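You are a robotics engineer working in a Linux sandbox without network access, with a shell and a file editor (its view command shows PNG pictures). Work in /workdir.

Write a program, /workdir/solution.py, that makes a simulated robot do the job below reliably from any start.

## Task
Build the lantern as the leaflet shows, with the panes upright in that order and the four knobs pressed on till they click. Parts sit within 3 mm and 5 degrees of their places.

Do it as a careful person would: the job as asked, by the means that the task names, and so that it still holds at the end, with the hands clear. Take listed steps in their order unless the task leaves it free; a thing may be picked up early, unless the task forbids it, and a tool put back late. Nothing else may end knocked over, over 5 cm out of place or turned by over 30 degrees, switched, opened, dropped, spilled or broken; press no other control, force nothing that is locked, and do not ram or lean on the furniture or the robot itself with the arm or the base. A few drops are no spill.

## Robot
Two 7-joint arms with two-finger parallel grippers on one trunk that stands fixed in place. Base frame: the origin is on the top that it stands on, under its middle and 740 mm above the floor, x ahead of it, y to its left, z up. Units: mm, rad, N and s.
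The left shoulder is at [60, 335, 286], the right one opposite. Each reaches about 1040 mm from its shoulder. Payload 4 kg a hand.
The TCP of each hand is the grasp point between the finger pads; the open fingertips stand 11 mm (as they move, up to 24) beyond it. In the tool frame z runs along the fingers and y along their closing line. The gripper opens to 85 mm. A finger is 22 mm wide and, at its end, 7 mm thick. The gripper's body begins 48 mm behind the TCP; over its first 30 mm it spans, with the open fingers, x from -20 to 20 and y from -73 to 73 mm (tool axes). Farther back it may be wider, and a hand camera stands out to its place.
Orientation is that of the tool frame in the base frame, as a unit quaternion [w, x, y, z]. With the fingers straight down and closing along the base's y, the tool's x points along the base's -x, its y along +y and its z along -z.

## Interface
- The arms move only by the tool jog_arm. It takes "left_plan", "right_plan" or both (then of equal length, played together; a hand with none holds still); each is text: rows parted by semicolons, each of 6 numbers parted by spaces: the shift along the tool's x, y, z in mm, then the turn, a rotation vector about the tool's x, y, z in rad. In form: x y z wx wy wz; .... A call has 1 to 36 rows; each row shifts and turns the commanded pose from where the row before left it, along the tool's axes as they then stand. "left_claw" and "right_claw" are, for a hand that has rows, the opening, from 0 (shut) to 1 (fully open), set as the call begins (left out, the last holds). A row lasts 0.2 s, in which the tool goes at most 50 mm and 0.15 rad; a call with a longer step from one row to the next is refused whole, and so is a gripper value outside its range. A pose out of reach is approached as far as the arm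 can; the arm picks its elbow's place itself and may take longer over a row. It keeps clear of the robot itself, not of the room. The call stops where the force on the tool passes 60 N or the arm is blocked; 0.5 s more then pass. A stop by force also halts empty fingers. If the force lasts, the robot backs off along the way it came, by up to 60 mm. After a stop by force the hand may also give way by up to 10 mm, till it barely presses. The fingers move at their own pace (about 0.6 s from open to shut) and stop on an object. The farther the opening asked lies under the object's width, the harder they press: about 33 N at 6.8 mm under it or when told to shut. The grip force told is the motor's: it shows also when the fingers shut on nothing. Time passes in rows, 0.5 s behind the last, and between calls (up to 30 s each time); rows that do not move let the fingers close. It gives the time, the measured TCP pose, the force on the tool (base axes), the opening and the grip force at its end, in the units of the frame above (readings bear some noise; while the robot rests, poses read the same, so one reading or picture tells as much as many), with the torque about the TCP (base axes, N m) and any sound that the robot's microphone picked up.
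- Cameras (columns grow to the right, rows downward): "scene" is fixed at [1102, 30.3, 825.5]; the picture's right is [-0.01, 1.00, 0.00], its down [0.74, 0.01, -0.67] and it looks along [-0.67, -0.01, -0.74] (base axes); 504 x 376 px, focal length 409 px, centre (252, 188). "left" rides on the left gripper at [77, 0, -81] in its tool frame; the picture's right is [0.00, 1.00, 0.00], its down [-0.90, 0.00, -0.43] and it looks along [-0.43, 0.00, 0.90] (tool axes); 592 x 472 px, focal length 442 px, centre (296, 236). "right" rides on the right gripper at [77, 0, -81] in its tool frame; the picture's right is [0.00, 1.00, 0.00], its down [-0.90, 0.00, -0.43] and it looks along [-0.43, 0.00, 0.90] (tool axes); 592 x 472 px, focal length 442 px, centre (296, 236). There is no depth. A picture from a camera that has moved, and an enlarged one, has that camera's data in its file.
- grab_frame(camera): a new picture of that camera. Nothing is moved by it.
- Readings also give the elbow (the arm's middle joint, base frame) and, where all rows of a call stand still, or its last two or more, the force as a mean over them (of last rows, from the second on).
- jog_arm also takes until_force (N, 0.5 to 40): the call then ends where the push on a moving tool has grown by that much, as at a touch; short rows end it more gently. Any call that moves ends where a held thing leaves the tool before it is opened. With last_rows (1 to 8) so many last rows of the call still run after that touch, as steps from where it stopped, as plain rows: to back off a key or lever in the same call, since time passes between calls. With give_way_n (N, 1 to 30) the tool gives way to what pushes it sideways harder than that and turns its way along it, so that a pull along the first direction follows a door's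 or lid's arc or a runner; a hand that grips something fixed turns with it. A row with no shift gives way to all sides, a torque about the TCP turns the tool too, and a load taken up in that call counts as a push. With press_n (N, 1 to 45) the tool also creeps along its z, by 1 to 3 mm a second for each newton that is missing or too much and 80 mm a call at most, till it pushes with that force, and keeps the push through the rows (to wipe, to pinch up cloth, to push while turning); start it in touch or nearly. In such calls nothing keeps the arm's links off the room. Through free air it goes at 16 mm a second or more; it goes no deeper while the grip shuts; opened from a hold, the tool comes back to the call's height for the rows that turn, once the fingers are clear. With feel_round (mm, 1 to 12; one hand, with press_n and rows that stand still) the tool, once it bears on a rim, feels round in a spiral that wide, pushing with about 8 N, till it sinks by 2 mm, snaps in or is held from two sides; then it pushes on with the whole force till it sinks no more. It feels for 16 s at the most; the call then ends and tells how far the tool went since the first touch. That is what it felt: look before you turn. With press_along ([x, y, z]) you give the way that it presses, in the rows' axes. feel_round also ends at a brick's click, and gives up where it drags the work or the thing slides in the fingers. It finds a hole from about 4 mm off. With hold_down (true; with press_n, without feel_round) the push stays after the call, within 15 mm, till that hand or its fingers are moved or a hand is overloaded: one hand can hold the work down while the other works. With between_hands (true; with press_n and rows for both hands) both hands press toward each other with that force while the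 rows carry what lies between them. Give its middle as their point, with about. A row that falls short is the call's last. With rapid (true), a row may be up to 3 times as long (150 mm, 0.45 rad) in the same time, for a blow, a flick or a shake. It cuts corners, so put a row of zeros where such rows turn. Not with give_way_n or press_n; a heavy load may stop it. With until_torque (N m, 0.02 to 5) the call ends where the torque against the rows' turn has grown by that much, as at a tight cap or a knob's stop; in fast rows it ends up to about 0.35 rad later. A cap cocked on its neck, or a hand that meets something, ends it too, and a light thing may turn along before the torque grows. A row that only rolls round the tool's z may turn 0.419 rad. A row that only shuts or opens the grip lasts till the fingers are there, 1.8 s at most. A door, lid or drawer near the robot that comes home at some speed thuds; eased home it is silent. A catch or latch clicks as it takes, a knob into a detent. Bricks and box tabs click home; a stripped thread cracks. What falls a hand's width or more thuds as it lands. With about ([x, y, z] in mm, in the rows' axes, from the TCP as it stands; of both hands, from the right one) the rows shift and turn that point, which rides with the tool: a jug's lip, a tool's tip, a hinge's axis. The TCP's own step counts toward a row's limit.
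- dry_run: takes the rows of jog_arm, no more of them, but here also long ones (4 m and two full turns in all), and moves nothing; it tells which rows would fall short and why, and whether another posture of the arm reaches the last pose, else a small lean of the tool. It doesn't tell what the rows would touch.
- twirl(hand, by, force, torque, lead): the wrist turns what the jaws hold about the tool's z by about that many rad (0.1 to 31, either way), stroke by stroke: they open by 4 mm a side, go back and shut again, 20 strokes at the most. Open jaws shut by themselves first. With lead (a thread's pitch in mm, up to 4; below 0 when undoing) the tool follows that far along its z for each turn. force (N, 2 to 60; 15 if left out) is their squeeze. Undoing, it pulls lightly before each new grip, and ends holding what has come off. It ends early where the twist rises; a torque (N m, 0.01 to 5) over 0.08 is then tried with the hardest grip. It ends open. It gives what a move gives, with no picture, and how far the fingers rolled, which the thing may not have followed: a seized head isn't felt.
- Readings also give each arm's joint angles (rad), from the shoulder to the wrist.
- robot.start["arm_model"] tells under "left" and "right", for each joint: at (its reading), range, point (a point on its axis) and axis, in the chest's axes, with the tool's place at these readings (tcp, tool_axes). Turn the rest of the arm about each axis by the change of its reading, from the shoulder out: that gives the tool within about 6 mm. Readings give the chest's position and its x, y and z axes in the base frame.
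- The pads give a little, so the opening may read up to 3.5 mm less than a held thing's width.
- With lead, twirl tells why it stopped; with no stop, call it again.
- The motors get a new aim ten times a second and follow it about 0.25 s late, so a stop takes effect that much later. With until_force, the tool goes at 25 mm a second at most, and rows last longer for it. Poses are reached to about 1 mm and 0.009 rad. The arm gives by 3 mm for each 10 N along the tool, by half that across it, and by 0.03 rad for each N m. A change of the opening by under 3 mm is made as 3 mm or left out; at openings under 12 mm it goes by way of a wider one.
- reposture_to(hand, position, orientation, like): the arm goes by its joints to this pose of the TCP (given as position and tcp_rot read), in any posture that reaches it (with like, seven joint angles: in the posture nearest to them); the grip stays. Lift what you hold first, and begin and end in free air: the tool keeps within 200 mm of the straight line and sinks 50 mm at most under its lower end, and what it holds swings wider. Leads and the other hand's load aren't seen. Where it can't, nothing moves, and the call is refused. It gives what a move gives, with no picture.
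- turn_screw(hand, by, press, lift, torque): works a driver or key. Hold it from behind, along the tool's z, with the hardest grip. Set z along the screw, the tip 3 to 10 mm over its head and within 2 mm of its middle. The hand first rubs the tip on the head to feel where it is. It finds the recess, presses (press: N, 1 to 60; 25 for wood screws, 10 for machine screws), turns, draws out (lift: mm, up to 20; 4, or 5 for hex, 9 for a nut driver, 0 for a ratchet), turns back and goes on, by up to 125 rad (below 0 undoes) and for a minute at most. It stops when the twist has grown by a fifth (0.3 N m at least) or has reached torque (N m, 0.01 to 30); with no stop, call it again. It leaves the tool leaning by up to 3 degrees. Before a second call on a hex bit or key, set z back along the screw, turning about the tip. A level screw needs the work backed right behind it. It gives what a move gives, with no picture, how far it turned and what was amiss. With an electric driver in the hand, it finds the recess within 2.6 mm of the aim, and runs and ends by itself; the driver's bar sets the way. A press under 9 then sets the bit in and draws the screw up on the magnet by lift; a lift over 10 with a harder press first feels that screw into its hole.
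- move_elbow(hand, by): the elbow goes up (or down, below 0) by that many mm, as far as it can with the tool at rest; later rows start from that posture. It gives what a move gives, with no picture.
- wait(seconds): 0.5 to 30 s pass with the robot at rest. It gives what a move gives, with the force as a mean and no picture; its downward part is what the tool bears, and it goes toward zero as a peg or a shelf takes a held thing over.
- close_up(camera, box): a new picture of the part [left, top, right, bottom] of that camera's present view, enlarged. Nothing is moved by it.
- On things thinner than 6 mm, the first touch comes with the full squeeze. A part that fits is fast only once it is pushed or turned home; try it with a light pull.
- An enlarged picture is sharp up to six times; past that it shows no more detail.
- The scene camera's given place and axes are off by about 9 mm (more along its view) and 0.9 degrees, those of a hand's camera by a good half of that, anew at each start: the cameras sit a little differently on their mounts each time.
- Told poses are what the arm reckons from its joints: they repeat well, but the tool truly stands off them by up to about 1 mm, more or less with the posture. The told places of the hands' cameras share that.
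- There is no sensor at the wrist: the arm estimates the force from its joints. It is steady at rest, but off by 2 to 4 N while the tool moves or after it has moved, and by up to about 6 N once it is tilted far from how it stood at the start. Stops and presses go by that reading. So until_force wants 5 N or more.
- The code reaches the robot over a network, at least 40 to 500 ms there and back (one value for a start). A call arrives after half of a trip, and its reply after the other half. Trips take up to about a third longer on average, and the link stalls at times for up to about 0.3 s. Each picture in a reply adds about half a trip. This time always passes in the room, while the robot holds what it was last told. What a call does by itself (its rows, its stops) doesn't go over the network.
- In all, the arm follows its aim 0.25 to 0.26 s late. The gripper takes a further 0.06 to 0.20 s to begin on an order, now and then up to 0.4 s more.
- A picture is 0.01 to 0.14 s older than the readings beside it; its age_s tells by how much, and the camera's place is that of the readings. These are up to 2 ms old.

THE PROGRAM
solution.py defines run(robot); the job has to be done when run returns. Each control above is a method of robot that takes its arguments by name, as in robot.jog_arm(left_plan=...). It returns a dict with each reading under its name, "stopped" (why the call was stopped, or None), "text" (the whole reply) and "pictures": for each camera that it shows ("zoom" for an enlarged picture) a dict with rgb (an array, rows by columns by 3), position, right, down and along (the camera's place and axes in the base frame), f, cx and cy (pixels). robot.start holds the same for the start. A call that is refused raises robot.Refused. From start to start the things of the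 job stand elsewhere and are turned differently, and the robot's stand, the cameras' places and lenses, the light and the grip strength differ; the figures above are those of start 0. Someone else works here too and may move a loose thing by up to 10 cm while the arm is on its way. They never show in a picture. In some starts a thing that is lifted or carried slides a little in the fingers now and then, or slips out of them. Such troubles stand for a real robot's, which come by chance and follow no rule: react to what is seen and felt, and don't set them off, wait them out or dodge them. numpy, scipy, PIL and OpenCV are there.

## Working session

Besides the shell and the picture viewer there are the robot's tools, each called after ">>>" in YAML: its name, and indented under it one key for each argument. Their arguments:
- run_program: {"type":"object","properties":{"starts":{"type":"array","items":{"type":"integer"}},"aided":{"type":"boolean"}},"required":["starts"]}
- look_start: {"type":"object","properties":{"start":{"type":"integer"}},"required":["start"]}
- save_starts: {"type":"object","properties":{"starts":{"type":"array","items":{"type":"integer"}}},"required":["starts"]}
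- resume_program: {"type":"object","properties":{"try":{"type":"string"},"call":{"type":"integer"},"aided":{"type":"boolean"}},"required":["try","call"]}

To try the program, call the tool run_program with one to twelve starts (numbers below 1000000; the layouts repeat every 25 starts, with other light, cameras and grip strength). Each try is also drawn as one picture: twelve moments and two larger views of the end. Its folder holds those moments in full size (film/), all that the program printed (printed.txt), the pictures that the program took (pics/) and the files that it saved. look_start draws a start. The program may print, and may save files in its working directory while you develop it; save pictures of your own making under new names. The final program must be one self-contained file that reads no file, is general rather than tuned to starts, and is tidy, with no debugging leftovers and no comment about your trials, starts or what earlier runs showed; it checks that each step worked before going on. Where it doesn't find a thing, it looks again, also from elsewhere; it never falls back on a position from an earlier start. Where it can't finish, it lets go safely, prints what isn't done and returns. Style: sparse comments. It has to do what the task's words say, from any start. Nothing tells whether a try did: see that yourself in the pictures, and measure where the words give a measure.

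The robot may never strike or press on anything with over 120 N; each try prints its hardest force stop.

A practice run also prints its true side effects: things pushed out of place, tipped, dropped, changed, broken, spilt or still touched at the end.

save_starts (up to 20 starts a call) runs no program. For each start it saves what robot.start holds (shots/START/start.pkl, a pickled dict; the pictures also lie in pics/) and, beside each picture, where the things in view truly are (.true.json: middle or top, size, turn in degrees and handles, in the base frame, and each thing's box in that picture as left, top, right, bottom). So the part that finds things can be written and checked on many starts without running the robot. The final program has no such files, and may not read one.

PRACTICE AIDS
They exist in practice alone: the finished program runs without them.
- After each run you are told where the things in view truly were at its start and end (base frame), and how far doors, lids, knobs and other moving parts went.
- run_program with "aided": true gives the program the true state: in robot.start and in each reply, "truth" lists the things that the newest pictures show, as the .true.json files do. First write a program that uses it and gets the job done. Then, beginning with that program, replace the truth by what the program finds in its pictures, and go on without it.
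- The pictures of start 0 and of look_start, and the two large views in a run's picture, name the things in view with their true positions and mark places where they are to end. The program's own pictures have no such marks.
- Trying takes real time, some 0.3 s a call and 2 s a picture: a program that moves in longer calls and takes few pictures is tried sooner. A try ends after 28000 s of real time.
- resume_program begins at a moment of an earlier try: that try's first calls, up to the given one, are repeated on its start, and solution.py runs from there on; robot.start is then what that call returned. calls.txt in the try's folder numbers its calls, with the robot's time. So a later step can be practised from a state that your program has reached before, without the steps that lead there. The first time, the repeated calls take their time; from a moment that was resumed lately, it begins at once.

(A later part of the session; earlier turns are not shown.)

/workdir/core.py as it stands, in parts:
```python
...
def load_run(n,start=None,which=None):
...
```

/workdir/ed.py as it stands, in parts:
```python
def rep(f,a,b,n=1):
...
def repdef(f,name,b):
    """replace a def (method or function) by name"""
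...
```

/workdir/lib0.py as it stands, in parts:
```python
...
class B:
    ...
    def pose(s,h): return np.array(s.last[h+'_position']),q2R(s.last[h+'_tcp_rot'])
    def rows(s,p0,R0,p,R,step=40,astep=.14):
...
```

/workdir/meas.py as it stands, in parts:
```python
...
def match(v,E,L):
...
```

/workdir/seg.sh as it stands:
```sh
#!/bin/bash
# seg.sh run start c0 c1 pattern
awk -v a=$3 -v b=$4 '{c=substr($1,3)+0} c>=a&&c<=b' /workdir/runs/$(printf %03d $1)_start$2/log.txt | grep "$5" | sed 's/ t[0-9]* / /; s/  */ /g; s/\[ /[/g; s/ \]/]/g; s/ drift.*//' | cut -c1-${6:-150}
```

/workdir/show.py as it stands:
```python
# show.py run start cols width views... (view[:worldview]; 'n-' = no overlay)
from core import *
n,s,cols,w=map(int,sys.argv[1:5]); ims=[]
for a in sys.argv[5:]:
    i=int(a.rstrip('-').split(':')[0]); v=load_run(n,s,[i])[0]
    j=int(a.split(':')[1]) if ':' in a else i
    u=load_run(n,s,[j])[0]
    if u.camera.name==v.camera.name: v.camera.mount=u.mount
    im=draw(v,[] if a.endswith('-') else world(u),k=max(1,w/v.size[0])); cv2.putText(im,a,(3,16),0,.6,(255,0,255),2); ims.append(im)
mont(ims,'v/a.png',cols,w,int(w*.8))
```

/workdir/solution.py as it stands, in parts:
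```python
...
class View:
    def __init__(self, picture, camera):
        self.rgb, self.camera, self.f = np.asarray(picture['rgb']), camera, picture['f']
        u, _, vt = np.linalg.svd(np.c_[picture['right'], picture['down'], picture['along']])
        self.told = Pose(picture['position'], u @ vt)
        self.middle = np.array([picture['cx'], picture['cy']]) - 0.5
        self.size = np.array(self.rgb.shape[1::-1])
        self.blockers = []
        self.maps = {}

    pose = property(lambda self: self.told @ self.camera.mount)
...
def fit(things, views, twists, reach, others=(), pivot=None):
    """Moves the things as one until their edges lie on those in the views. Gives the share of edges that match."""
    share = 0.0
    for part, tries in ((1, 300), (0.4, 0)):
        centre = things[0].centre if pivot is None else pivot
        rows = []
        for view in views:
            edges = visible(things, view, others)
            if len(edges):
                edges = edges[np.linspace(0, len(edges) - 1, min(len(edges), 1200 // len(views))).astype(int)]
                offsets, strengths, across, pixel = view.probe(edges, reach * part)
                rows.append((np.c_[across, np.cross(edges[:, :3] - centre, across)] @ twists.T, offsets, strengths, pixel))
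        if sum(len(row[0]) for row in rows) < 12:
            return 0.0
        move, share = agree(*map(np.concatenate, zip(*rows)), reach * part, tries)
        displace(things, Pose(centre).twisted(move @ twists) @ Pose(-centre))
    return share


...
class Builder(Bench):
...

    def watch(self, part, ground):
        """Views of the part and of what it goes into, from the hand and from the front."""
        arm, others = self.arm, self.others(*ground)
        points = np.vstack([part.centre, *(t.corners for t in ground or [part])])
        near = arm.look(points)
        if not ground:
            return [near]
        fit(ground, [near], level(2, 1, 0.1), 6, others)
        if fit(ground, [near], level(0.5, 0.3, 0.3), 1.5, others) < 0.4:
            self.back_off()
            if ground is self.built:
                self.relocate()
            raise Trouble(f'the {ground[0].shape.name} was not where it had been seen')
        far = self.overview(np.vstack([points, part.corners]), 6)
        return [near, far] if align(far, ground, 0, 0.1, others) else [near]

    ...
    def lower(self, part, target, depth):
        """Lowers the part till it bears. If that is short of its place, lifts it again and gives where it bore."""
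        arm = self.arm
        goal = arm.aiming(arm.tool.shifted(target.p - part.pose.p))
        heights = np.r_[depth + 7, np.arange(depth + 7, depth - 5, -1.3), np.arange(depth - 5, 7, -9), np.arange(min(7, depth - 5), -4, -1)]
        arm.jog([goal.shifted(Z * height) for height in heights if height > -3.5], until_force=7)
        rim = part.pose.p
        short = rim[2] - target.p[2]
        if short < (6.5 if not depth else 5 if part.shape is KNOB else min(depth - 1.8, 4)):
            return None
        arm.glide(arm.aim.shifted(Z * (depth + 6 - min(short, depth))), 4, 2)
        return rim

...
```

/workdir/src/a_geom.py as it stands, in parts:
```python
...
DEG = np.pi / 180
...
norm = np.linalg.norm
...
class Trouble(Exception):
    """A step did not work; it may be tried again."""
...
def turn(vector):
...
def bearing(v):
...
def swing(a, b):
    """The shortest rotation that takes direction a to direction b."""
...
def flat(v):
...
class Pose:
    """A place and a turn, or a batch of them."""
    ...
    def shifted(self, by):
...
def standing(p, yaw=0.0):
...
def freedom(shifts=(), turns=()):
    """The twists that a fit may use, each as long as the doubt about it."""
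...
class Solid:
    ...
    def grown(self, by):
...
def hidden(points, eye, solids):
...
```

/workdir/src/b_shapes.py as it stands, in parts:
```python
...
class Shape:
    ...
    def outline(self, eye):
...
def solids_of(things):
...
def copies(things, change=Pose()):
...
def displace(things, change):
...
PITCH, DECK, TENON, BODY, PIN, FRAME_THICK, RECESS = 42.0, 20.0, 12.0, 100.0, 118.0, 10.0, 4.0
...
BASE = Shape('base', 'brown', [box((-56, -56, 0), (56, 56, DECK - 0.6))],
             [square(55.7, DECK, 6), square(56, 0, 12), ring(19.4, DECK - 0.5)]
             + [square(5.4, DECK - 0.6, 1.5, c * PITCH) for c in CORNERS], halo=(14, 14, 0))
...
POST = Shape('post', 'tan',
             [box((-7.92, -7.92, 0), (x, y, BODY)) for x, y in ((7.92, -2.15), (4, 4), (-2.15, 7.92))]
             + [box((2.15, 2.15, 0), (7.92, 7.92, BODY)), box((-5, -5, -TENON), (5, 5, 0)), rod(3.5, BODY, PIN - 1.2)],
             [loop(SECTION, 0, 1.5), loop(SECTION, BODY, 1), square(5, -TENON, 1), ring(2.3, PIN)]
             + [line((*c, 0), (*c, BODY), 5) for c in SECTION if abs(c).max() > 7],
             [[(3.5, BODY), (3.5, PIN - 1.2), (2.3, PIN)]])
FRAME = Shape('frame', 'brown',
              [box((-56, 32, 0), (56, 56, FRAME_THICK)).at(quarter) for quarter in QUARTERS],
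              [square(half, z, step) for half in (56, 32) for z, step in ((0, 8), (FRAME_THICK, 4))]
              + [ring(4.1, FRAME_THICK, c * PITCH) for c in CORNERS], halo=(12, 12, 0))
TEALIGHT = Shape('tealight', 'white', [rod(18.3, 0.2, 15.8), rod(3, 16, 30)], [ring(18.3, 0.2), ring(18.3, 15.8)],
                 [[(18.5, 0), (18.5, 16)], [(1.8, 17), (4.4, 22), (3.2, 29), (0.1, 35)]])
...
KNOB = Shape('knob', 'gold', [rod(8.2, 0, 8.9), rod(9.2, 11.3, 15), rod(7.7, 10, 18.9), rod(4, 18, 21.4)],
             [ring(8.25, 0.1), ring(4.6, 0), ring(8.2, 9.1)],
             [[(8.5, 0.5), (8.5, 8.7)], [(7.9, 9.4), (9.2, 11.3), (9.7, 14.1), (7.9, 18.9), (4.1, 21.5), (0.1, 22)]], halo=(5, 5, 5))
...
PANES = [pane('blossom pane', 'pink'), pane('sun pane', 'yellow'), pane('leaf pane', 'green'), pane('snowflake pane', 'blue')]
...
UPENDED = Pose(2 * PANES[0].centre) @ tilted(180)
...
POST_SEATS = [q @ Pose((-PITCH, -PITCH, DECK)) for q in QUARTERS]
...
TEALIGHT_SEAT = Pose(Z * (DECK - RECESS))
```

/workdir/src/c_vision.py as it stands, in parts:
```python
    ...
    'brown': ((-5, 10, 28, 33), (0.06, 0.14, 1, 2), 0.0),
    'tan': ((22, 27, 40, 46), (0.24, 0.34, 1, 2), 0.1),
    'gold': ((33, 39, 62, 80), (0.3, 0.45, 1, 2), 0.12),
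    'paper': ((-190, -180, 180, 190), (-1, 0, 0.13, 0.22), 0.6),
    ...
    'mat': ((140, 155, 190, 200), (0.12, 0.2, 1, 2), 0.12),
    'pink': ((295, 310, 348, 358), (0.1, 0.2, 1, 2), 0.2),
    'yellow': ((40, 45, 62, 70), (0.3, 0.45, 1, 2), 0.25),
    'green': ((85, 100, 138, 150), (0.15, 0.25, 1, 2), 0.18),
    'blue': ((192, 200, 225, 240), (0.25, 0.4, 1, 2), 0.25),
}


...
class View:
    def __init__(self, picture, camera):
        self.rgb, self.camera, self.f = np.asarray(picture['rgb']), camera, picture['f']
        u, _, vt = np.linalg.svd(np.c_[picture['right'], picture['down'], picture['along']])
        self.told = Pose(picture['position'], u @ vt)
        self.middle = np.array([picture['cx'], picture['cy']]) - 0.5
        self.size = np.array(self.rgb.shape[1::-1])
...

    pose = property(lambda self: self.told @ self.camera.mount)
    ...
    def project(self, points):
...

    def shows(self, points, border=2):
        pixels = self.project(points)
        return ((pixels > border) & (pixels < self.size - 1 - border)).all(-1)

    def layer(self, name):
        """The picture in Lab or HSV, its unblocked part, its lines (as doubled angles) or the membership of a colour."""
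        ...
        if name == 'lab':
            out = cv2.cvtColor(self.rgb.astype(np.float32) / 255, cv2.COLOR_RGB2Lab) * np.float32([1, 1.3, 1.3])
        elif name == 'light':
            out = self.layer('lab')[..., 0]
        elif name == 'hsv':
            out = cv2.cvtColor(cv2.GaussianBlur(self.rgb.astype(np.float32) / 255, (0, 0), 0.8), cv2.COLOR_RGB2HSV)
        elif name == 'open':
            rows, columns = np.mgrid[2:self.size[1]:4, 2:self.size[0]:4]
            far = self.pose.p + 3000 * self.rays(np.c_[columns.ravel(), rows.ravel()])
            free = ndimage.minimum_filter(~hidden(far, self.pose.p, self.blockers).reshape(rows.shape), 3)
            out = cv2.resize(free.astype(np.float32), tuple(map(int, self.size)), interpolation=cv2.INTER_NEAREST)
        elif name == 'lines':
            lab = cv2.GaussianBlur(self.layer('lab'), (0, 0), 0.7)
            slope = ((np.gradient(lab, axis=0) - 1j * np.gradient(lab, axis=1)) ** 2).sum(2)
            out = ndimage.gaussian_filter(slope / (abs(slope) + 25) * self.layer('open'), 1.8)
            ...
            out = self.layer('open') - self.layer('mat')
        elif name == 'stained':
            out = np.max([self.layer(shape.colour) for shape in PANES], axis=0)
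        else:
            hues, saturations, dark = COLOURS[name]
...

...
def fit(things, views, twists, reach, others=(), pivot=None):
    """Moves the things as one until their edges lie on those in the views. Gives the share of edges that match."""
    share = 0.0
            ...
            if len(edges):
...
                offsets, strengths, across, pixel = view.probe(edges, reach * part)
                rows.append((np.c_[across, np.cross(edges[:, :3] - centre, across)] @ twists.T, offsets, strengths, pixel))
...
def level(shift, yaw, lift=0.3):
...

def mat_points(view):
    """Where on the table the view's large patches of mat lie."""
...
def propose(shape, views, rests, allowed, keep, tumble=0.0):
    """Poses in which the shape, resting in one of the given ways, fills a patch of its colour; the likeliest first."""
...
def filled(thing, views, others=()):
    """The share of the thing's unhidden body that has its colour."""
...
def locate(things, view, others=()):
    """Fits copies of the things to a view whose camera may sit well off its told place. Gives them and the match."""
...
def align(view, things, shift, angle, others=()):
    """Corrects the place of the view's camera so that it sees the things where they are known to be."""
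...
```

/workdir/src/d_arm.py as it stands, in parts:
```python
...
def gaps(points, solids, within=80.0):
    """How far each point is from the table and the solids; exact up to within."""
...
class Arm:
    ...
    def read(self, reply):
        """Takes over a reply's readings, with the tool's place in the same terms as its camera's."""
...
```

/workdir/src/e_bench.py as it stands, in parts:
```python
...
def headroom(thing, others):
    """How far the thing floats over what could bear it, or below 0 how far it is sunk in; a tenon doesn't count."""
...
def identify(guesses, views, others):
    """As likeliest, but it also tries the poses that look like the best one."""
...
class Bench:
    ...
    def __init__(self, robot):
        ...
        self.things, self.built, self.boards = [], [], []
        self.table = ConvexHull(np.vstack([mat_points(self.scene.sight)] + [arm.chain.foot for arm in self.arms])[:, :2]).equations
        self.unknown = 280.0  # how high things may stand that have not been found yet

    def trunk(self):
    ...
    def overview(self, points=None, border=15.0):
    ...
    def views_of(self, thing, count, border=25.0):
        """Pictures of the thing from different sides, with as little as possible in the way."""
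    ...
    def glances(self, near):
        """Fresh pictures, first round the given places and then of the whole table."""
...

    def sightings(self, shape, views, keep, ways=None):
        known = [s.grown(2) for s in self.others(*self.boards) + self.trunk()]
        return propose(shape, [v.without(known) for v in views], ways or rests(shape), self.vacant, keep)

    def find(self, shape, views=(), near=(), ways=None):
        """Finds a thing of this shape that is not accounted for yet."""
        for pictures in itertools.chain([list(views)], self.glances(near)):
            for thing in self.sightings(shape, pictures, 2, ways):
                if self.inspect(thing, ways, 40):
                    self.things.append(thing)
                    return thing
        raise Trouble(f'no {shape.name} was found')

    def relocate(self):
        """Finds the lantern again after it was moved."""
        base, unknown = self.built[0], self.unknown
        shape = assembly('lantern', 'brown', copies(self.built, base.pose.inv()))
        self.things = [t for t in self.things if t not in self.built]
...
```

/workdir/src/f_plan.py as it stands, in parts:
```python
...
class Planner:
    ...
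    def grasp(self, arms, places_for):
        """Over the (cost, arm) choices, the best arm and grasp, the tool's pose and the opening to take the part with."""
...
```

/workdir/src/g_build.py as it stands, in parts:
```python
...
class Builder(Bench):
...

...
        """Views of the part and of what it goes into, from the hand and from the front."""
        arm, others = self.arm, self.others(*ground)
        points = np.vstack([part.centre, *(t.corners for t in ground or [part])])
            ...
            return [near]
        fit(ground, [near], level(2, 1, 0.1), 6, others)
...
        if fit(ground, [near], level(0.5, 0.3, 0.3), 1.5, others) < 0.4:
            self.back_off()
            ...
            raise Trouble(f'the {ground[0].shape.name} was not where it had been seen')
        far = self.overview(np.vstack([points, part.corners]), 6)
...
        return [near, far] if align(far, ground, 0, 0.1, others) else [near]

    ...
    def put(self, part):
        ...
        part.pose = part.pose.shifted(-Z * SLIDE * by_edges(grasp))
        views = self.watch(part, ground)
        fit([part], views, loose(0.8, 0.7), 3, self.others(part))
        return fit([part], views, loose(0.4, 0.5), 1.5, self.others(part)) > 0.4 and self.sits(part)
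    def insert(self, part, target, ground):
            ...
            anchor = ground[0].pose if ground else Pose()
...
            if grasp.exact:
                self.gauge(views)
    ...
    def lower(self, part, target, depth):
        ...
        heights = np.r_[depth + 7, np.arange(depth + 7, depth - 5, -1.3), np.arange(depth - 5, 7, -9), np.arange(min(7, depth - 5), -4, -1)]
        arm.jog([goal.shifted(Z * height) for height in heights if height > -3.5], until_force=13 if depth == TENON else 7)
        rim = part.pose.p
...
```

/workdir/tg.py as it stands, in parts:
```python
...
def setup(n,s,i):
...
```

```bash
cd /workdir && cat > /tmp/e1.py <<'EOF'
from ed import *
rep('c', "        self.blockers = []\n        self.maps = {}\n", "        self.blockers, self.maps = [], {}\n        self.focus = None  # edges near this point count most\n")
rep('c', """                edges = edges[np.linspace(0, len(edges) - 1, min(len(edges), 1200 // len(views))).astype(int)]
""", """                away = np.zeros(len(edges)) if view.focus is None else norm(edges[:, :3] - view.focus, axis=1)
                weights = np.cumsum(1 / (1 + (away / 50) ** 2))
                edges = edges[np.searchsorted(weights, np.linspace(weights[0], weights[-1], min(len(edges), 1200 // len(views))))]
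""")
rep('g', """    def watch(self, part, ground):
        \"\"\"Views of the part and of what it goes into, from the hand and from the front.\"\"\"
""", """    def watch(self, part, ground, focus=None):
        \"\"\"Views of the part and of what it goes into, from the hand and from the front.\"\"\"
""")
rep('g', """        fit(ground, [near], level(2, 1, 0.1), 6, others)
        if fit(""", """        fit(ground, [near], level(2, 1, 0.1), 6, others)
        near.focus = focus
        if fit(""")
rep('g', """        far = self.overview(np.vstack([points, part.corners]), 6)
""", """        far = self.overview(np.vstack([points, part.corners]), 6)
        far.focus = focus
""")
rep('g', """            views = self.watch(part, ground)
            if grasp.exact:""", """            views = self.watch(part, ground, target.p + Z * depth)
            if grasp.exact:""")
rep('g', "for height in heights if height > -3.5], until_force=7)", "for height in heights if height > -3.5], until_force=13 if depth == TENON else 7)")
EOF
PYTHONPATH=. python3 /tmp/e1.py
cat > tf.py <<'EOF'
# compare aim error with / without focus, using the final seated pose as reference:  tf.py run start
from tg import *
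import re
for n,s in [(20,1),(20,8),(20,22),(20,24),(21,10),(21,2)]:
    L=open(glob.glob('runs/%03d_start%d/log.txt'%(n,s))[0]).read().split('\n'); out=[]; last=-9
    for l in L:
        m=re.match(r'\[c(\d+) t\d+ v(\d+)\] +lower (\w+)',l)
        if not m: continue
        i=int(m[2])-1
        try: near,far,part,W,tool=setup(n,s,i)
        except Exception: continue
        if part.shape is not POST or m[3]=='True' or i-last<6: last=i; continue
        last=i; res=[]
        for foc in (0,1):
            near,far,part,W,tool=setup(n,s,i); G=sorted([t for t in W if t.built],key=lambda t:t.shape is not BASE); o=solids_of([t for t in W if not t.built])
            seat=min(POST_SEATS,key=lambda q:norm((G[0].pose@q).p-part.pose.p))
            near.focus=far.focus=(G[0].pose@seat).p+Z*12 if foc else None
            fit(G,[near],level(.5,.3,.3),1.5,o); align(far,G,0,.1,o); ax=tool.R.T; firm=freedom(ax*[[.7],[.4],[.7]],ax*.6*DEG); o=solids_of([t for t in W if t is not part])
            fit([part],[near,far],firm,2.5,o,tool@(Z*12)); sh=fit([part],[near,far],firm/2,1.2,o,tool@(Z*12))
            res.append('%s %.2f'%(part.pose.p-(G[0].pose@seat).p,sh))
        print(n,s,i,*res)
EOF
python3 tf.py
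```

```text
20 1 28 [ 0.29  0.77 18.01] 0.91 [ 0.32  0.76 18.01] 0.90
20 1 60 [ 0.66  1.29 16.05] 0.84 [ 0.67  1.25 16.02] 0.86
20 8 50 [-0.02 -0.38 17.29] 0.83 [-0.11 -0.15 17.12] 0.81
20 24 28 [ 0.04  0.67 16.69] 0.88 [ 0.13  0.64 16.76] 0.89
21 10 34 [-0.77 -0.71 16.23] 0.92 [-0.8  -0.52 15.79] 0.92
21 10 51 [-0.27  0.54 17.36] 0.80 [-0.    0.62 17.52] 0.75
21 2 42 [ 0.41 -0.32 17.83] 0.77 [ 0.49 -0.35 17.9 ] 0.79
21 2 56 [-0.44 -0.19 19.76] 0.84 [-0.38 -0.24 19.84] 0.89
21 2 126 [ 0.38 -0.4  17.63] 0.67 [ 0.28 -0.49 17.88] 0.75
```

```bash
cd /workdir && python3 - <<'EOF'
s=open('tf.py').read()
s=s.replace("for foc in (0,1):","for foc,snap in ((0,0),(0,1),(1,1)):")
s=s.replace("            near.focus=","""            for t in G[1:]*snap: t.pose=G[0].pose@(TEALIGHT_SEAT if t.shape is TEALIGHT else min(POST_SEATS,key=lambda q:norm((G[0].pose@q).p-t.pose.p)))
            near.focus=""")
s=s.replace("        print(n,s,i,*res)","""        T=far.info['truth'] or []; tb=[t for t in T if 'base' in t['name']]; tp=[t for t in T if 'post' in t['name'] and norm(t['centre']-part.centre)<9]
        print(n,s,i,*res,'| true',tp and tb and (np.array(tp[0]['centre'])-(standing(flat(tb[0]['centre']),tb[0]['yaw']*DEG+np.pi/2*round((bearing(G[0].pose.x)-tb[0]['yaw']*DEG)/(np.pi/2)))@seat).p-Z*53,tp[0]['centre'],tb[0]['yaw']))""")
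open('tf.py','w').write(s)
EOF
python3 tf.py
```

```text
20 1 28 [ 0.29  0.77 18.01] 0.91 [ 0.45  0.82 18.16] 0.90 [ 0.52  0.84 18.27] 0.90 | true (array([ 0.35,  0.81, 18.  ]), [426.0, -228.0, 91.0], 12.0)
20 1 60 [ 0.66  1.29 16.05] 0.84 [ 0.86  1.35 15.97] 0.85 [ 0.84  1.24 16.  ] 0.86 | true (array([ 0.65,  1.19, 16.  ]), [491.0, -128.0, 89.0], 12.0)
20 8 50 [-0.02 -0.38 17.29] 0.83 [ 0.05 -0.34 17.22] 0.84 [-0.12 -0.16 16.99] 0.82 | true (array([-0.64, -1.07, 16.  ]), [352.0, 4.0, 89.0], 43.0)
20 24 28 [ 0.04  0.67 16.69] 0.88 [ 0.03  0.66 16.67] 0.89 [ 0.13  0.63 16.74] 0.90 | true (array([ 0.57,  0.81, 17.  ]), [449.0, -212.0, 90.0], 7.0)
21 10 34 [-0.77 -0.71 16.23] 0.92 [-0.8  -0.66 16.16] 0.92 [-0.86 -0.45 15.61] 0.92 | true (array([-1.55, -0.29, 15.  ]), [457.0, -147.0, 88.0], 24.0)
21 10 51 [-0.27  0.54 17.36] 0.80 [-0.39  0.66 17.36] 0.80 [-0.1   0.75 17.55] 0.75 | true (array([ 1.29,  1.45, 18.  ]), [493.0, -222.0, 91.0], 24.0)
21 2 42 [ 0.41 -0.32 17.83] 0.77 [ 1.16 -0.24 17.59] 0.76 [ 1.02 -0.21 17.85] 0.78 | true (array([ 1.35, -0.51, 18.  ]), [468.0, -215.0, 91.0], 27.0)
21 2 56 [-0.44 -0.19 19.76] 0.84 [-0.27 -0.16 20.2 ] 0.82 [-0.3  -0.01 19.85] 0.88 | true (array([-0.35, -1.49, 19.  ]), [503.0, -103.0, 92.0], 27.0)
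21 2 126 [ 0.38 -0.4  17.63] 0.67 [-0.46 -0.52 17.26] 0.65 [-0.37 -0.78 17.55] 0.74 | true (array([-1.49, -1.65, 17.  ]), [540.0, -178.0, 90.0], 27.0)
```

```bash
cd /workdir && cp src_bak4/c_vision.py src/ && cp src_bak4/g_build.py src/ && cat > /tmp/e1.py <<'EOF'
from ed import *
rep('g', "for height in heights if height > -3.5], until_force=7)", "for height in heights if height > -3.5], until_force=13 if depth == TENON else 7)")
EOF
PYTHONPATH=. python3 /tmp/e1.py
cat > t.py <<'EOF'
from core import *
for s in (2,10,12,20):
    fs=sorted(glob.glob('runs/021_start%d/view*.pkl'%s)); n=0; seen={}
    for i in range(20,len(fs),2):
        v=load_run(21,s,[i])[0]
        for t in v.info['truth'] or []:
            if 'post' in t['name'] and t.get('tilt',0)>60 and t['centre'][2]<45:
                c=np.array(t['centre'],float); k=(tuple(c//5),v.camera.name)
                if v.shows(c) and seen.get(k,0)<1 and not hidden(c[None]+Z*9,v.pose.p,v.blockers)[0] and n<7:
                    seen[k]=1; n+=1; u=np.rint(v.project(c+Z*8)).astype(int); P=v.layer('hsv')[u[1]-2:u[1]+3,u[0]-2:u[0]+3].reshape(-1,3)
                    print(s,i,v.camera.name,c,t.get('tilt'),P[P[:,2].argmax()])
EOF
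python3 t.py
```

```text
2 40 right [ 437. -175.   28.] 90 [31.74  0.54  0.53]
2 64 scene [ 437. -175.   28.] 90 [39.08  0.36  0.93]
2 76 right [ 465. -337.    8.] 90 [36.74  0.38  0.51]
2 82 right [ 447. -321.   37.] 90 [31.28  0.55  0.4 ]
2 84 right [ 447. -320.    8.] 90 [33.04  0.48  0.51]
2 88 right [ 454. -346.    8.] 90 [36.37  0.44  0.68]
2 92 right [ 454. -347.   37.] 90 [31.21  0.55  0.42]
10 32 right [ 470. -181.   34.] 66 [46.47  0.32  0.77]
10 48 scene [ 470. -181.   34.] 66 [35.56  0.43  0.88]
10 88 right [ 429. -172.   27.] 87 [59.18  0.17  0.89]
10 88 right [ 457. -242.    8.] 90 [58.36  0.16  0.92]
10 128 scene [ 429. -172.   27.] 87 [37.93  0.34  0.91]
10 128 scene [ 457. -242.    8.] 90 [37.13  0.37  0.82]
12 30 right [ 421. -123.   28.] 90 [31.48  0.51  0.61]
12 84 right [ 413. -326.   36.] 90 [31.29  0.3   0.62]
12 86 right [ 414. -327.    8.] 90 [31.66  0.43  0.66]
12 90 right [ 406. -301.   25.] 89 [30.86  0.54  0.53]
12 92 right [ 406. -300.   25.] 89 [30.69  0.55  0.43]
12 96 right [ 404. -300.   25.] 89 [30.1   0.55  0.45]
12 108 right [ 414. -274.    8.] 90 [35.34  0.4   0.73]
20 30 right [ 372. -253.    8.] 90 [35.72  0.43  0.61]
20 56 scene [ 372. -253.    8.] 90 [33.66  0.44  0.85]
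```

```bash
cd /workdir && cat > ti.py <<'EOF'
# inspect stats vs truth: ti.py runs...
from core import *
import re,collections
R=collections.defaultdict(list)
for n in sys.argv[1:]:
  for d in sorted(glob.glob('runs/%03d_*'%int(n))):
    s=int(d.split('start')[1]); L=open(d+'/log.txt').read().split('\n')
    for a,l in zip(L,L[1:]):
        m=re.match(r'\[c\d+ t\d+ v(\d+)\] +likeliest \d+ (.*?) c\[(.*?)\] .* ([\d.]+) ([\d.]+)$',a)
        if not m or 'inspect' not in l: continue
        T=pickle.load(open(d+'/view%03d.pkl'%int(m[1]),'rb'))['truth'] or []; c=np.array(m[3].split(),float)
        e=min([norm(t['centre']-c) for t in T if t['name'].endswith(m[2])],default=99)
        R[m[2].split()[-1],'ok' if e<4.5 else 'off' if e<40 else 'false'].append((float(m[4]),float(m[5]),s,int(m[1])))
for k,v in sorted(R.items()):
    if k[0] in('rack','lantern'): continue
    v.sort(key=lambda x:x[0]+.5*x[1]); print(k,len(v),*(v[:6] if k[1]=='ok' else v[-9:]))
EOF
python3 ti.py 20 21
```

```text
('frame', 'ok') 4 (0.76, 0.81, 24, 105) (0.89, 0.74, 1, 105) (0.83, 0.92, 8, 131) (0.88, 1.0, 22, 110)
('knob', 'false') 1 (0.18, 0.0, 24, 255)
('knob', 'ok') 35 (0.7, 0.54, 24, 231) (0.64, 0.68, 8, 160) (0.69, 0.6, 24, 251) (0.7, 0.61, 24, 193) (0.7, 0.65, 24, 173) (0.75, 0.6, 24, 226)
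('pane', 'off') 2 (0.47, 0.21, 2, 212) (0.58, 0.76, 2, 252)
('pane', 'ok') 45 (0.48, 0.75, 2, 249) (0.79, 0.28, 2, 196) (0.77, 0.33, 2, 151) (0.79, 0.31, 2, 198) (0.79, 0.34, 2, 149) (0.79, 0.38, 2, 156)
('post', 'false') 237 (0.41, 0.95, 12, 291) (0.49, 0.92, 12, 213) (0.57, 0.76, 12, 747) (0.51, 0.99, 12, 177) (0.53, 0.97, 12, 783) (0.61, 0.98, 12, 480) (0.61, 0.99, 12, 340) (0.61, 1.0, 12, 210) (0.69, 0.99, 12, 741)
('post', 'off') 41 (0.38, 0.59, 10, 232) (0.41, 0.54, 10, 185) (0.45, 0.52, 10, 145) (0.47, 0.48, 10, 243) (0.37, 0.7, 10, 229) (0.39, 0.69, 10, 287) (0.54, 0.58, 10, 471) (0.54, 0.59, 2, 74) (0.6, 0.87, 20, 62)
('post', 'ok') 94 (0.34, 0.32, 10, 301) (0.41, 0.3, 10, 480) (0.52, 0.18, 10, 211) (0.41, 0.41, 10, 477) (0.41, 0.44, 10, 474) (0.54, 0.2, 10, 124)
('tealight', 'false') 3 (0.2, 0.0, 9, 20) (0.22, 0.0, 9, 26) (0.39, 0.12, 9, 24)
('tealight', 'ok') 10 (0.55, 0.9, 22, 14) (0.69, 0.7, 24, 14) (0.63, 0.86, 12, 14) (0.64, 0.85, 22, 19) (0.65, 0.83, 8, 14) (0.65, 0.89, 10, 14)
```

```bash
cd /workdir && for v in 291 213 747 177 783 480 340 210 741; do grep " v$v\] *likeliest" runs/021_start12/log.txt | tail -1 | sed 's/  */ /g'; done; python3 show.py 21 12 4 300 210- 340- 480- 741- 747- 783- 177- 0-
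```

```text
[c1086 t2199 v291] likeliest 9 post c[556.2 394.9 8.2] yaw-94.0 lean90.1/0 0.41 0.95
[c802 t1491 v213] likeliest 9 post c[-45.3 78. 70.3] yaw83.1 lean139.2/163 0.49 0.92
[c2649 t5618 v747] likeliest 9 post c[-49.1 231.1 62.2] yaw71.0 lean131.1/143 0.57 0.76
[c658 t1062 v177] likeliest 9 post c[-65.5 139. 72.7] yaw85.0 lean149.7/158 0.51 0.99
[c2781 t5988 v783] likeliest 9 post c[-63.6 65.4 59.4] yaw103.1 lean140.0/-144 0.53 0.97
[c1761 t3648 v480] likeliest 9 post c[ -68. -136.9 65.2] yaw96.5 lean148.2/-154 0.61 0.98
[c1254 t2552 v340] likeliest 9 post c[ -64.7 -138.5 72.7] yaw96.9 lean148.3/-152 0.61 0.99
[c784 t1428 v210] likeliest 9 post c[-66.2 140. 73.8] yaw0.3 lean28.5/12 0.61 1.0
[c2625 t5544 v741] likeliest 9 post c[-69.9 144.3 61.3] yaw91.7 lean149.8/-174 0.69 0.99
```

View /workdir/v/a.png

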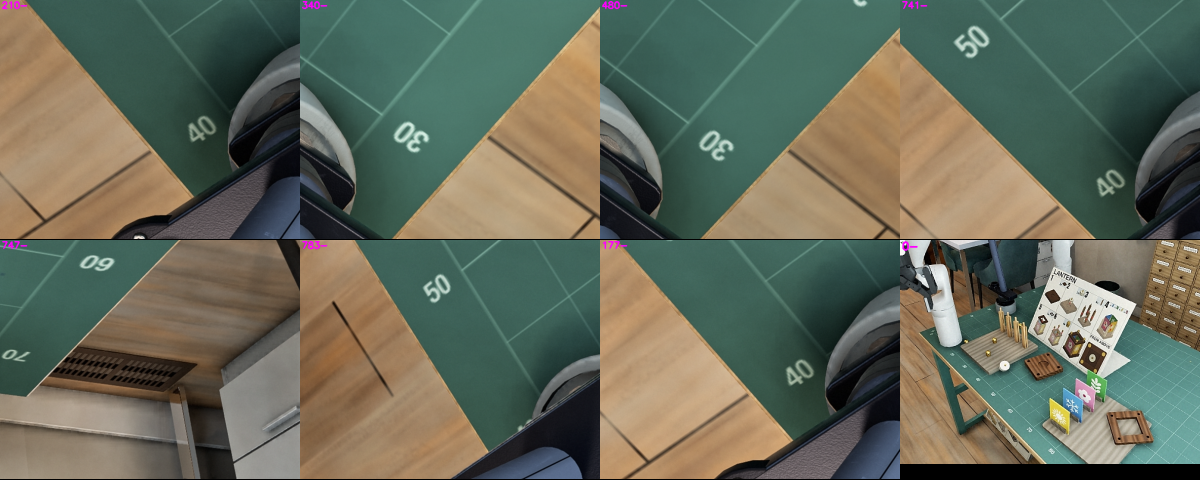

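```bash
cd /workdir; python3 st.py 21 2 | cut -c880-1700; ./seg.sh 21 2 760 900 'sightings\|inspect\|TROUBLE\|plan' 170 | head -24; python3 show.py 21 2 4 300 149- 151 196- 212 246- 249 252 252-
```

```text
 in fingers] [c683 blossom pane is not seen in fingers] [c701 blossom pane has shifted in fingers] [c706 blossom pane has shifted in fingers] [c714 blossom pane stop] | blos52 [c737 blossom pane slipped out of fingers] ? ? ? ? ? ? ? ? | blos52 STR | sun [c859 sun pane slipped out of fingers] | sun | leaf [c911 TESTDROP leaf pane c[ 585.6 -160.9  214.7] yaw] thud [c912 leaf pane slipped out of fingers] | leaf45 [c941 fingers did not close well on leaf pane] | leaf45 [c951 leaf pane is no longer where it was seen] | leaf112 [c973 leaf pane has shifted in fingers] [c977 there is no place for leaf pane] | leaf75 [c1003 leaf pane stop] | leaf90 [c1020 leaf pane slipped out of fingers] | leaf90 [c1044 leaf pane slipped out of fingers] | leaf128 [c1072 leaf pane has shifted in fingers] [c1081 leaf pane stop] | leaf90
[c761 v200] sightings ['blossom pane c[435.9 -384. 1.5] yaw148.0 lean90.0/58', 'blossom pane c[429.5 -388.5 17.5] yaw148.1 lean90.0/58']
[c767 v202] inspect False blossom pane c[435.9 -384. 1.5] yaw148.0 lean90.0/58
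[c773 v204] inspect False blossom pane c[429.5 -388.5 17.5] yaw148.1 lean90.0/58
[c774 v205] sightings ['blossom pane c[440.4 -384.1 1.5] yaw-31.4 lean90.0/-121', 'blossom pane c[452.2 -391.4 17.5] yaw-30.2 lean90.0/-120']
[c780 v207] inspect False blossom pane c[440.4 -384.1 1.5] yaw-31.4 lean90.0/-121
[c786 v209] inspect False blossom pane c[452.2 -391.4 17.5] yaw-30.2 lean90.0/-120
[c789 v210] sightings ['blossom pane c[418.4 -408.3 58.5] yaw145.5 lean0.0/0', 'blossom pane c[424.9 -399. 38.9] yaw-30.5 lean140.0/-121']
[c795 v212] inspect False blossom pane c[418.4 -408.3 58.5] yaw145.5 lean0.0/0
[c801 v214] inspect False blossom pane c[424.9 -399. 38.9] yaw-30.5 lean140.0/-121
[c804 v215] sightings ['blossom pane c[372.8 -359. 38.9] yaw54.5 lean140.0/-35', 'blossom pane c[365.9 -344.8 54.9] yaw56.1 lean140.0/-34']
[c810 v217] inspect True blossom pane c[436.8 -384.8 1.9] yaw-31.8 lean90.3/-122
[c810 v217] plan blossom pane right tilt 52 True [0. 19.65 90.21] 85.0 [356.6 -0.78 21.36 0.64 0.14 -1.35] cpu 218
[c849 v228] inspect True sun pane c[672.5 -294.4 57.8] yaw2.3 lean1.7/-90
[c849 v228] plan sun pane right tilt 0 True [-0. 0. 92.] 17 [612.77 0.04 100.27 0.03 -0. -0.] cpu 223
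[c859 v229] TROUBLE the sun pane slipped out of the fingers
[c859 v229] sightings []
[c865 v231] sightings ['sun pane c[661.4 -296.1 58.5] yaw2.0 lean0.0/0', 'sun pane c[671.8 -310.5 47.9] yaw-54.9 lean140.0/-145']
[c871 v233] inspect True sun pane c[660.8 -294.7 58.9] yaw2.3 lean3.1/-89
[c871 v233] plan sun pane right tilt 0 True [-0. 0. 92.] 17 [601.04 0.03 101.38 0.05 -0. 0.01] cpu 227
```

View /workdir/v/a.png

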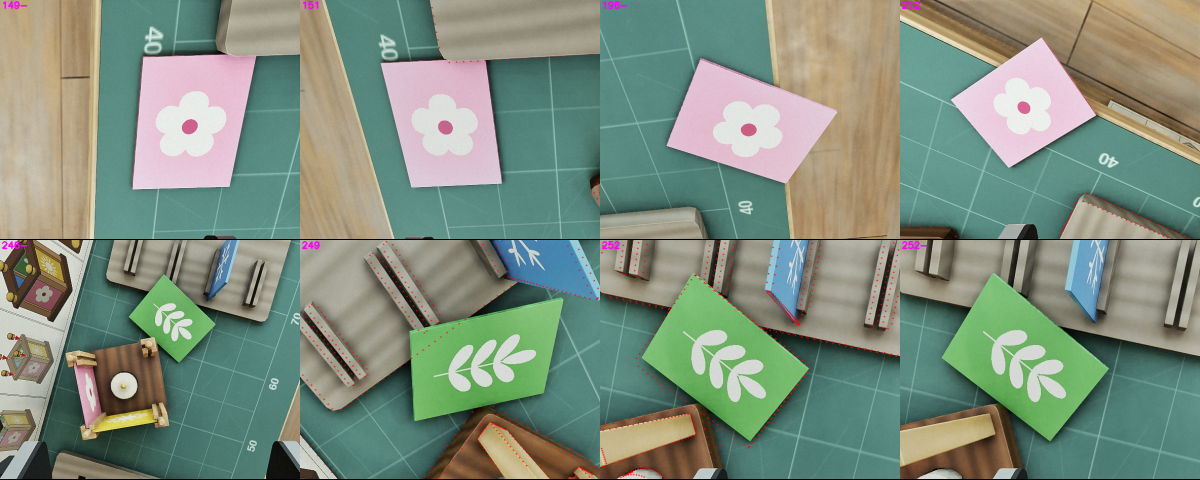

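```bash
cd /workdir && cat > /tmp/e2.py <<'EOF'
from ed import *
rep('c', """    'tan': ((22, 27, 40, 46), (0.24, 0.34, 1, 2), 0.1),
""", """    'wood': ((22, 27, 42, 50), (0.24, 0.34, 1, 2), 0.1),
    'glare': ((40, 46, 66, 74), (0.09, 0.14, 0.34, 0.42), 0.74),
""")
rep('c', "(0.1, 0.2, 1, 2), 0.2),", "(0.06, 0.14, 1, 2), 0.2),")
rep('c', """    'blue': ((192, 200, 225, 240), (0.25, 0.4, 1, 2), 0.25),
}
""", """    'blue': ((192, 200, 225, 240), (0.2, 0.35, 1, 2), 0.25),
}
BLENDS = {'tan': ('wood', 'glare'), 'stained': [shape.colour for shape in PANES]}
""")
rep('c', """        elif name == 'stained':
            out = np.max([self.layer(shape.colour) for shape in PANES], axis=0)
""", """        elif name in BLENDS:
            out = np.max([self.layer(colour) for colour in BLENDS[name]], axis=0)
""")
rep('c', "        self.blockers = []\n        self.maps = {}\n", "        self.blockers, self.table, self.maps = [], None, {}\n")
repdef('c', 'without', '''
    def without(self, solids, table=None):
        """The view less the solids and, with the table's outline, less what lies beyond that."""
        view = copy.copy(self)
        view.blockers, view.table, view.maps = self.blockers + solids, table, {}
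        return view
''')
rep('c', """    def shows(self, points, border=2):""", """    def ground(self, pixels):
        rays = self.rays(pixels)
        return self.pose.p - rays * self.pose.p[2] / np.minimum(rays[:, 2:], -0.05)

    def shows(self, points, border=2):""")
rep('c', """            far = self.pose.p + 3000 * self.rays(np.c_[columns.ravel(), rows.ravel()])
            free = ndimage.minimum_filter(~hidden(far, self.pose.p, self.blockers).reshape(rows.shape), 3)
""", """            pixels = np.c_[columns.ravel(), rows.ravel()]
            free = ~hidden(self.pose.p + 3000 * self.rays(pixels), self.pose.p, self.blockers)
            if self.table is not None:
                free &= inset(self.ground(pixels), self.table) > 0
            free = ndimage.minimum_filter(free.reshape(rows.shape), 3)
""")
repdef('c', 'mat_points', '''
def table_outline(views):
    """The sides of the hull round the large patches of mat in the views."""
    points = []
    for view in views:
        labels = ndimage.label(ndimage.binary_opening(ndimage.binary_closing(view.layer('mat') > 0.5), iterations=2))[0]
        sizes = np.bincount(labels[labels > 0], minlength=1)
        points.append(view.ground(np.argwhere(sizes[labels] > 0.15 * sizes.max())[:, ::-1]))
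    return ConvexHull(np.vstack(points)[:, :2]).equations


def inset(points, outline):
    return -(points[:, :2] @ outline[:, :2].T + outline[:, 2]).max(1)
''')
repdef('e', 'rests', '')
rep('e', """        self.table = ConvexHull(np.vstack([mat_points(self.scene.sight)] + [arm.chain.foot for arm in self.arms])[:, :2]).equations
""", "")
repdef('e', 'vacant', '''
    def rests(self, shape):
        """The ways in which a loose part may lie on the mat, a board or the lantern."""
        floors = [0, 9, 16, DECK] + [DECK + BODY + FRAME_THICK] * (len(self.built) > 5)
        turns = [turn(X * lean * DEG) for lean in ((0, 0, 0, 45) if shape is FRAME else (0, 0, 45, 90, 90, 140))]
        return [Pose(Z * (floor - (shape.hull @ R[2]).min()), R) for R in turns for floor in floors]

    def vacant(self, points, *things):
        return (gaps(points + Z * 0.1, self.others(*things, *self.boards) + self.trunk(), 5) > 1) & (points[:, 0] > -60)

    def could_lie(self, shape, points, *things):
        """Whether a thing not yet accounted for could have its middle at these points."""
        return self.vacant(points, *things) & (gaps(points, self.others(*things), shape.radius) < shape.radius)
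''')
repdef('e', 'inspect', '''
    def inspect(self, thing, ways=None, border=25.0, again=True):
        """Looks closely where the thing is thought to be and settles its pose. Tells whether it is there."""
        def allowed(points):
            return (norm(points - core, axis=1) < border + 0.5 * shape.radius) & self.could_lie(shape, points, thing)

        shape, core, others = thing.shape, thing.pose @ thing.shape.inside.mean(0), self.others(thing)
        count = 1 if not self.arm.calibrated else 3 if shape in (KNOB, POST) or thing.lean > 30 * DEG else 2
        self.views = views = self.views_of(thing, count, border)
        if not views:
            return False
        guesses = copies([thing]) + propose(shape, views, ways or self.rests(shape), allowed, 2, 0 if ways else 1.5)
        if self.arm.calibrated:
            best, share = identify(guesses, views, others)
        else:
            (best,), share = max((locate([guess], views[0], others) for guess in guesses), key=lambda result: result[1])
        coloured = filled(best, views, others)
        cut_off = norm(best.centre - thing.centre) > 12 and not all(view.shows(best.corners).all() for view in views)
        if again and cut_off and coloured > 0.3 and not ways:
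            thing.pose = best.pose
            return self.inspect(thing, ways, border, False)
        if share < (0.52 if shape in (KNOB, BASE) else 0.42) or coloured < (0.15 if share > 0.68 else 0.35):
            return False
        if shape in (TEALIGHT, KNOB) and best.lean < 7 * DEG:
            displace([best], Pose(best.centre, swing(best.pose.z, Z)) @ Pose(-best.centre))
        if shape in PANES:
            best.pose = best.pose.shifted(-Z * np.clip(headroom(best, solids_of(self.boards)), -2, 0) * (best.lean > 30 * DEG))
            best.pose = best.pose @ UPENDED if best.lean > 165 * DEG else best.pose
        thing.pose = best.pose if self.arm.calibrated else standing(flat(best.pose.p), bearing(best.pose.x))
        return True
''')
repdef('e', 'sightings', '''
    def sightings(self, shape, views, keep, ways=None):
        """Where the views suggest a thing of this shape that is not accounted for yet."""
        def allowed(points):
            return self.could_lie(shape, points) & (inset(points, table) > -30)

        table = table_outline([self.scene.sight] + views)
        floors = [t for t in self.things if t.shape.colour in ('board', 'brown') and t.shape.colour != shape.colour]
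        known = [s.grown(2) for s in self.others(*floors) + self.trunk()]
        return propose(shape, [v.without(known, None if ways else table) for v in views], ways or self.rests(shape), allowed, keep)
''')
repdef('e', 'find', '''
    def find(self, shape, views=(), near=(), ways=None):
        """Finds a thing of this shape that is not accounted for yet."""
        checked = []
        for pictures in itertools.chain([list(views)], self.glances(near)):
            for thing in self.sightings(shape, pictures, 2, ways):
                if sum(norm(thing.centre - point) < 25 for point in checked) < 2:
                    checked.append(thing.centre)
                    if self.inspect(thing, ways, 40):
                        self.things.append(thing)
                        return thing
        raise Trouble(f'no {shape.name} was found')
''')
EOF
PYTHONPATH=. python3 /tmp/e2.py; cat tp.py | head -30; for s in 2 10 12 20; do grep -n "sightings" runs/021_start$s/log.txt | grep -v "rack\|base\|leaflet\|frame\|teal\|knob\|\[\]" | head -5 | sed 's/  */ /g' | cut -c1-110; done
```

```text
# feasibility of edge-grip pane mounting per layout and side
import sys; sys.argv=sys.argv[:1]
from sim import *
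for s in (2,5,8,13,24):
    r=np.random.default_rng(s); R=Kin(s); b=Builder(R); b.picture=b.scene.sight.without([x for a in b.arms for x in a.solids()])
    b.unfold(); b.things=layout(s,r); b.built=b.things[:1]; b.boards=b.things[2:4]; b.unknown=0
    for p,seat in zip([t for t in b.things if t.shape is POST],POST_SEATS): p.pose=b.built[0].pose@seat; b.built.append(p)
    part=[t for t in b.things if t.shape is PANES[0]][0]; P=b.planner(part); print(s,'spots',b.free_spots())
    for k in range(4):
        seats=stack([x.shifted(Z*SLIDE) for x in b.seats(PANES[0])[2*k:2*k+2]]); out=[]
        for arm in b.arms:
            for tilt in (30,37.5,45,52.5):
                hand=Pose(Z*89)@QUARTERS[1]@tilted(180+tilt)@Pose((-11,0,-fingertip(75)))
                if hand.x[2]>0: hand=Pose(Z*89)@QUARTERS[1]@tilted(180-tilt)@Pose((-11,0,-fingertip(75)))
                g=Grasp(hand,75,True); T=seats@hand
                out.append('%s/%s'%(arm.chain.effort(T).min().round(),np.round(P.cheapest(arm,g,0,seats).cost)))
        print('  ',k,round(bearing(seats.y[0])/DEG),' '.join(out).replace('.0',''))
119:[c203 t372 v64] sightings ['post c[ 215. -440.5 51.7] yaw-124.5 lean140.0/145', 'post c[ 546.8 -441.1 49.1
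130:[c224 t413 v71] sightings ['post c[ 404.6 -182.6 60.7] yaw-137.7 lean140.0/132', 'post c[ 409. -181.6 49.1
143:[c253 t473 v77] sightings ['post c[ 464.9 -338.5 16.9] yaw-155.3 lean90.0/115', 'post c[ 459.4 -325.9 7.9]
263:[c520 t944 v138] sightings ['blossom pane c[ 561.1 -130.7 10.5] yaw-140.8 lean90.0/129', 'blossom pane c[ 
284:[c573 t1049 v147] sightings ['blossom pane c[ 409.6 -340.8 1.5] yaw-90.5 lean90.0/179', 'blossom pane c[ 4
180:[c259 t417 v88] sightings ['post c[ 457.3 -242.3 7.9] yaw16.2 lean90.0/-74', 'post c[ 462. -261.1 7.9] yaw
190:[c278 t444 v95] sightings ['post c[ 519.1 -285.3 67.7] yaw-86.4 lean140.0/-176', 'post c[ 504.9 -293.6 49.
201:[c299 t488 v102] sightings ['post c[ 6.7 -264.7 65.1] yaw81.4 lean45.0/-9', 'post c[ -2.4 -161.9 58.1] yaw
227:[c336 t589 v113] sightings ['post c[ -69.2 -319.3 60.7] yaw159.0 lean140.0/69', 'post c[-64.4 -46.9 16.9] 
245:[c368 t672 v121] sightings ['post c[ 449.5 -224.3 7.9] yaw-164.5 lean90.0/106', 'post c[ 457.7 -261.6 7.9]
153:[c236 t363 v79] sightings ['post c[ 405.9 -137.1 51.7] yaw-92.7 lean140.0/177', 'post c[ 391.7 -140.3 49.1
378:[c567 t868 v152] sightings ['post c[ 669.2 -419.9 7.9] yaw91.1 lean90.0/1', 'post c[ 739.6 -426.9 23.9] ya
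389:[c588 t904 v159] sightings ['post c[ 381.2 -404.8 60.7] yaw78.2 lean140.0/-12', 'post c[ -0.3 -411.6 16.9]
401:[c609 t950 v166] sightings ['post c[ 356. -372.3 49.1] yaw149.2 lean45.0/59', 'post c[ 377.4 -361.9 58.1] 
414:[c633 t1001 v173] sightings ['post c[-51.7 86.7 49.1] yaw87.9 lean45.0/-2', 'post c[-57.8 68.1 51.7] yaw-1
96:[c190 t338 v56] sightings ['post c[ 404.8 -321.4 60.7] yaw-116.6 lean140.0/153', 'post c[ 400.5 -308.5 51.7
```

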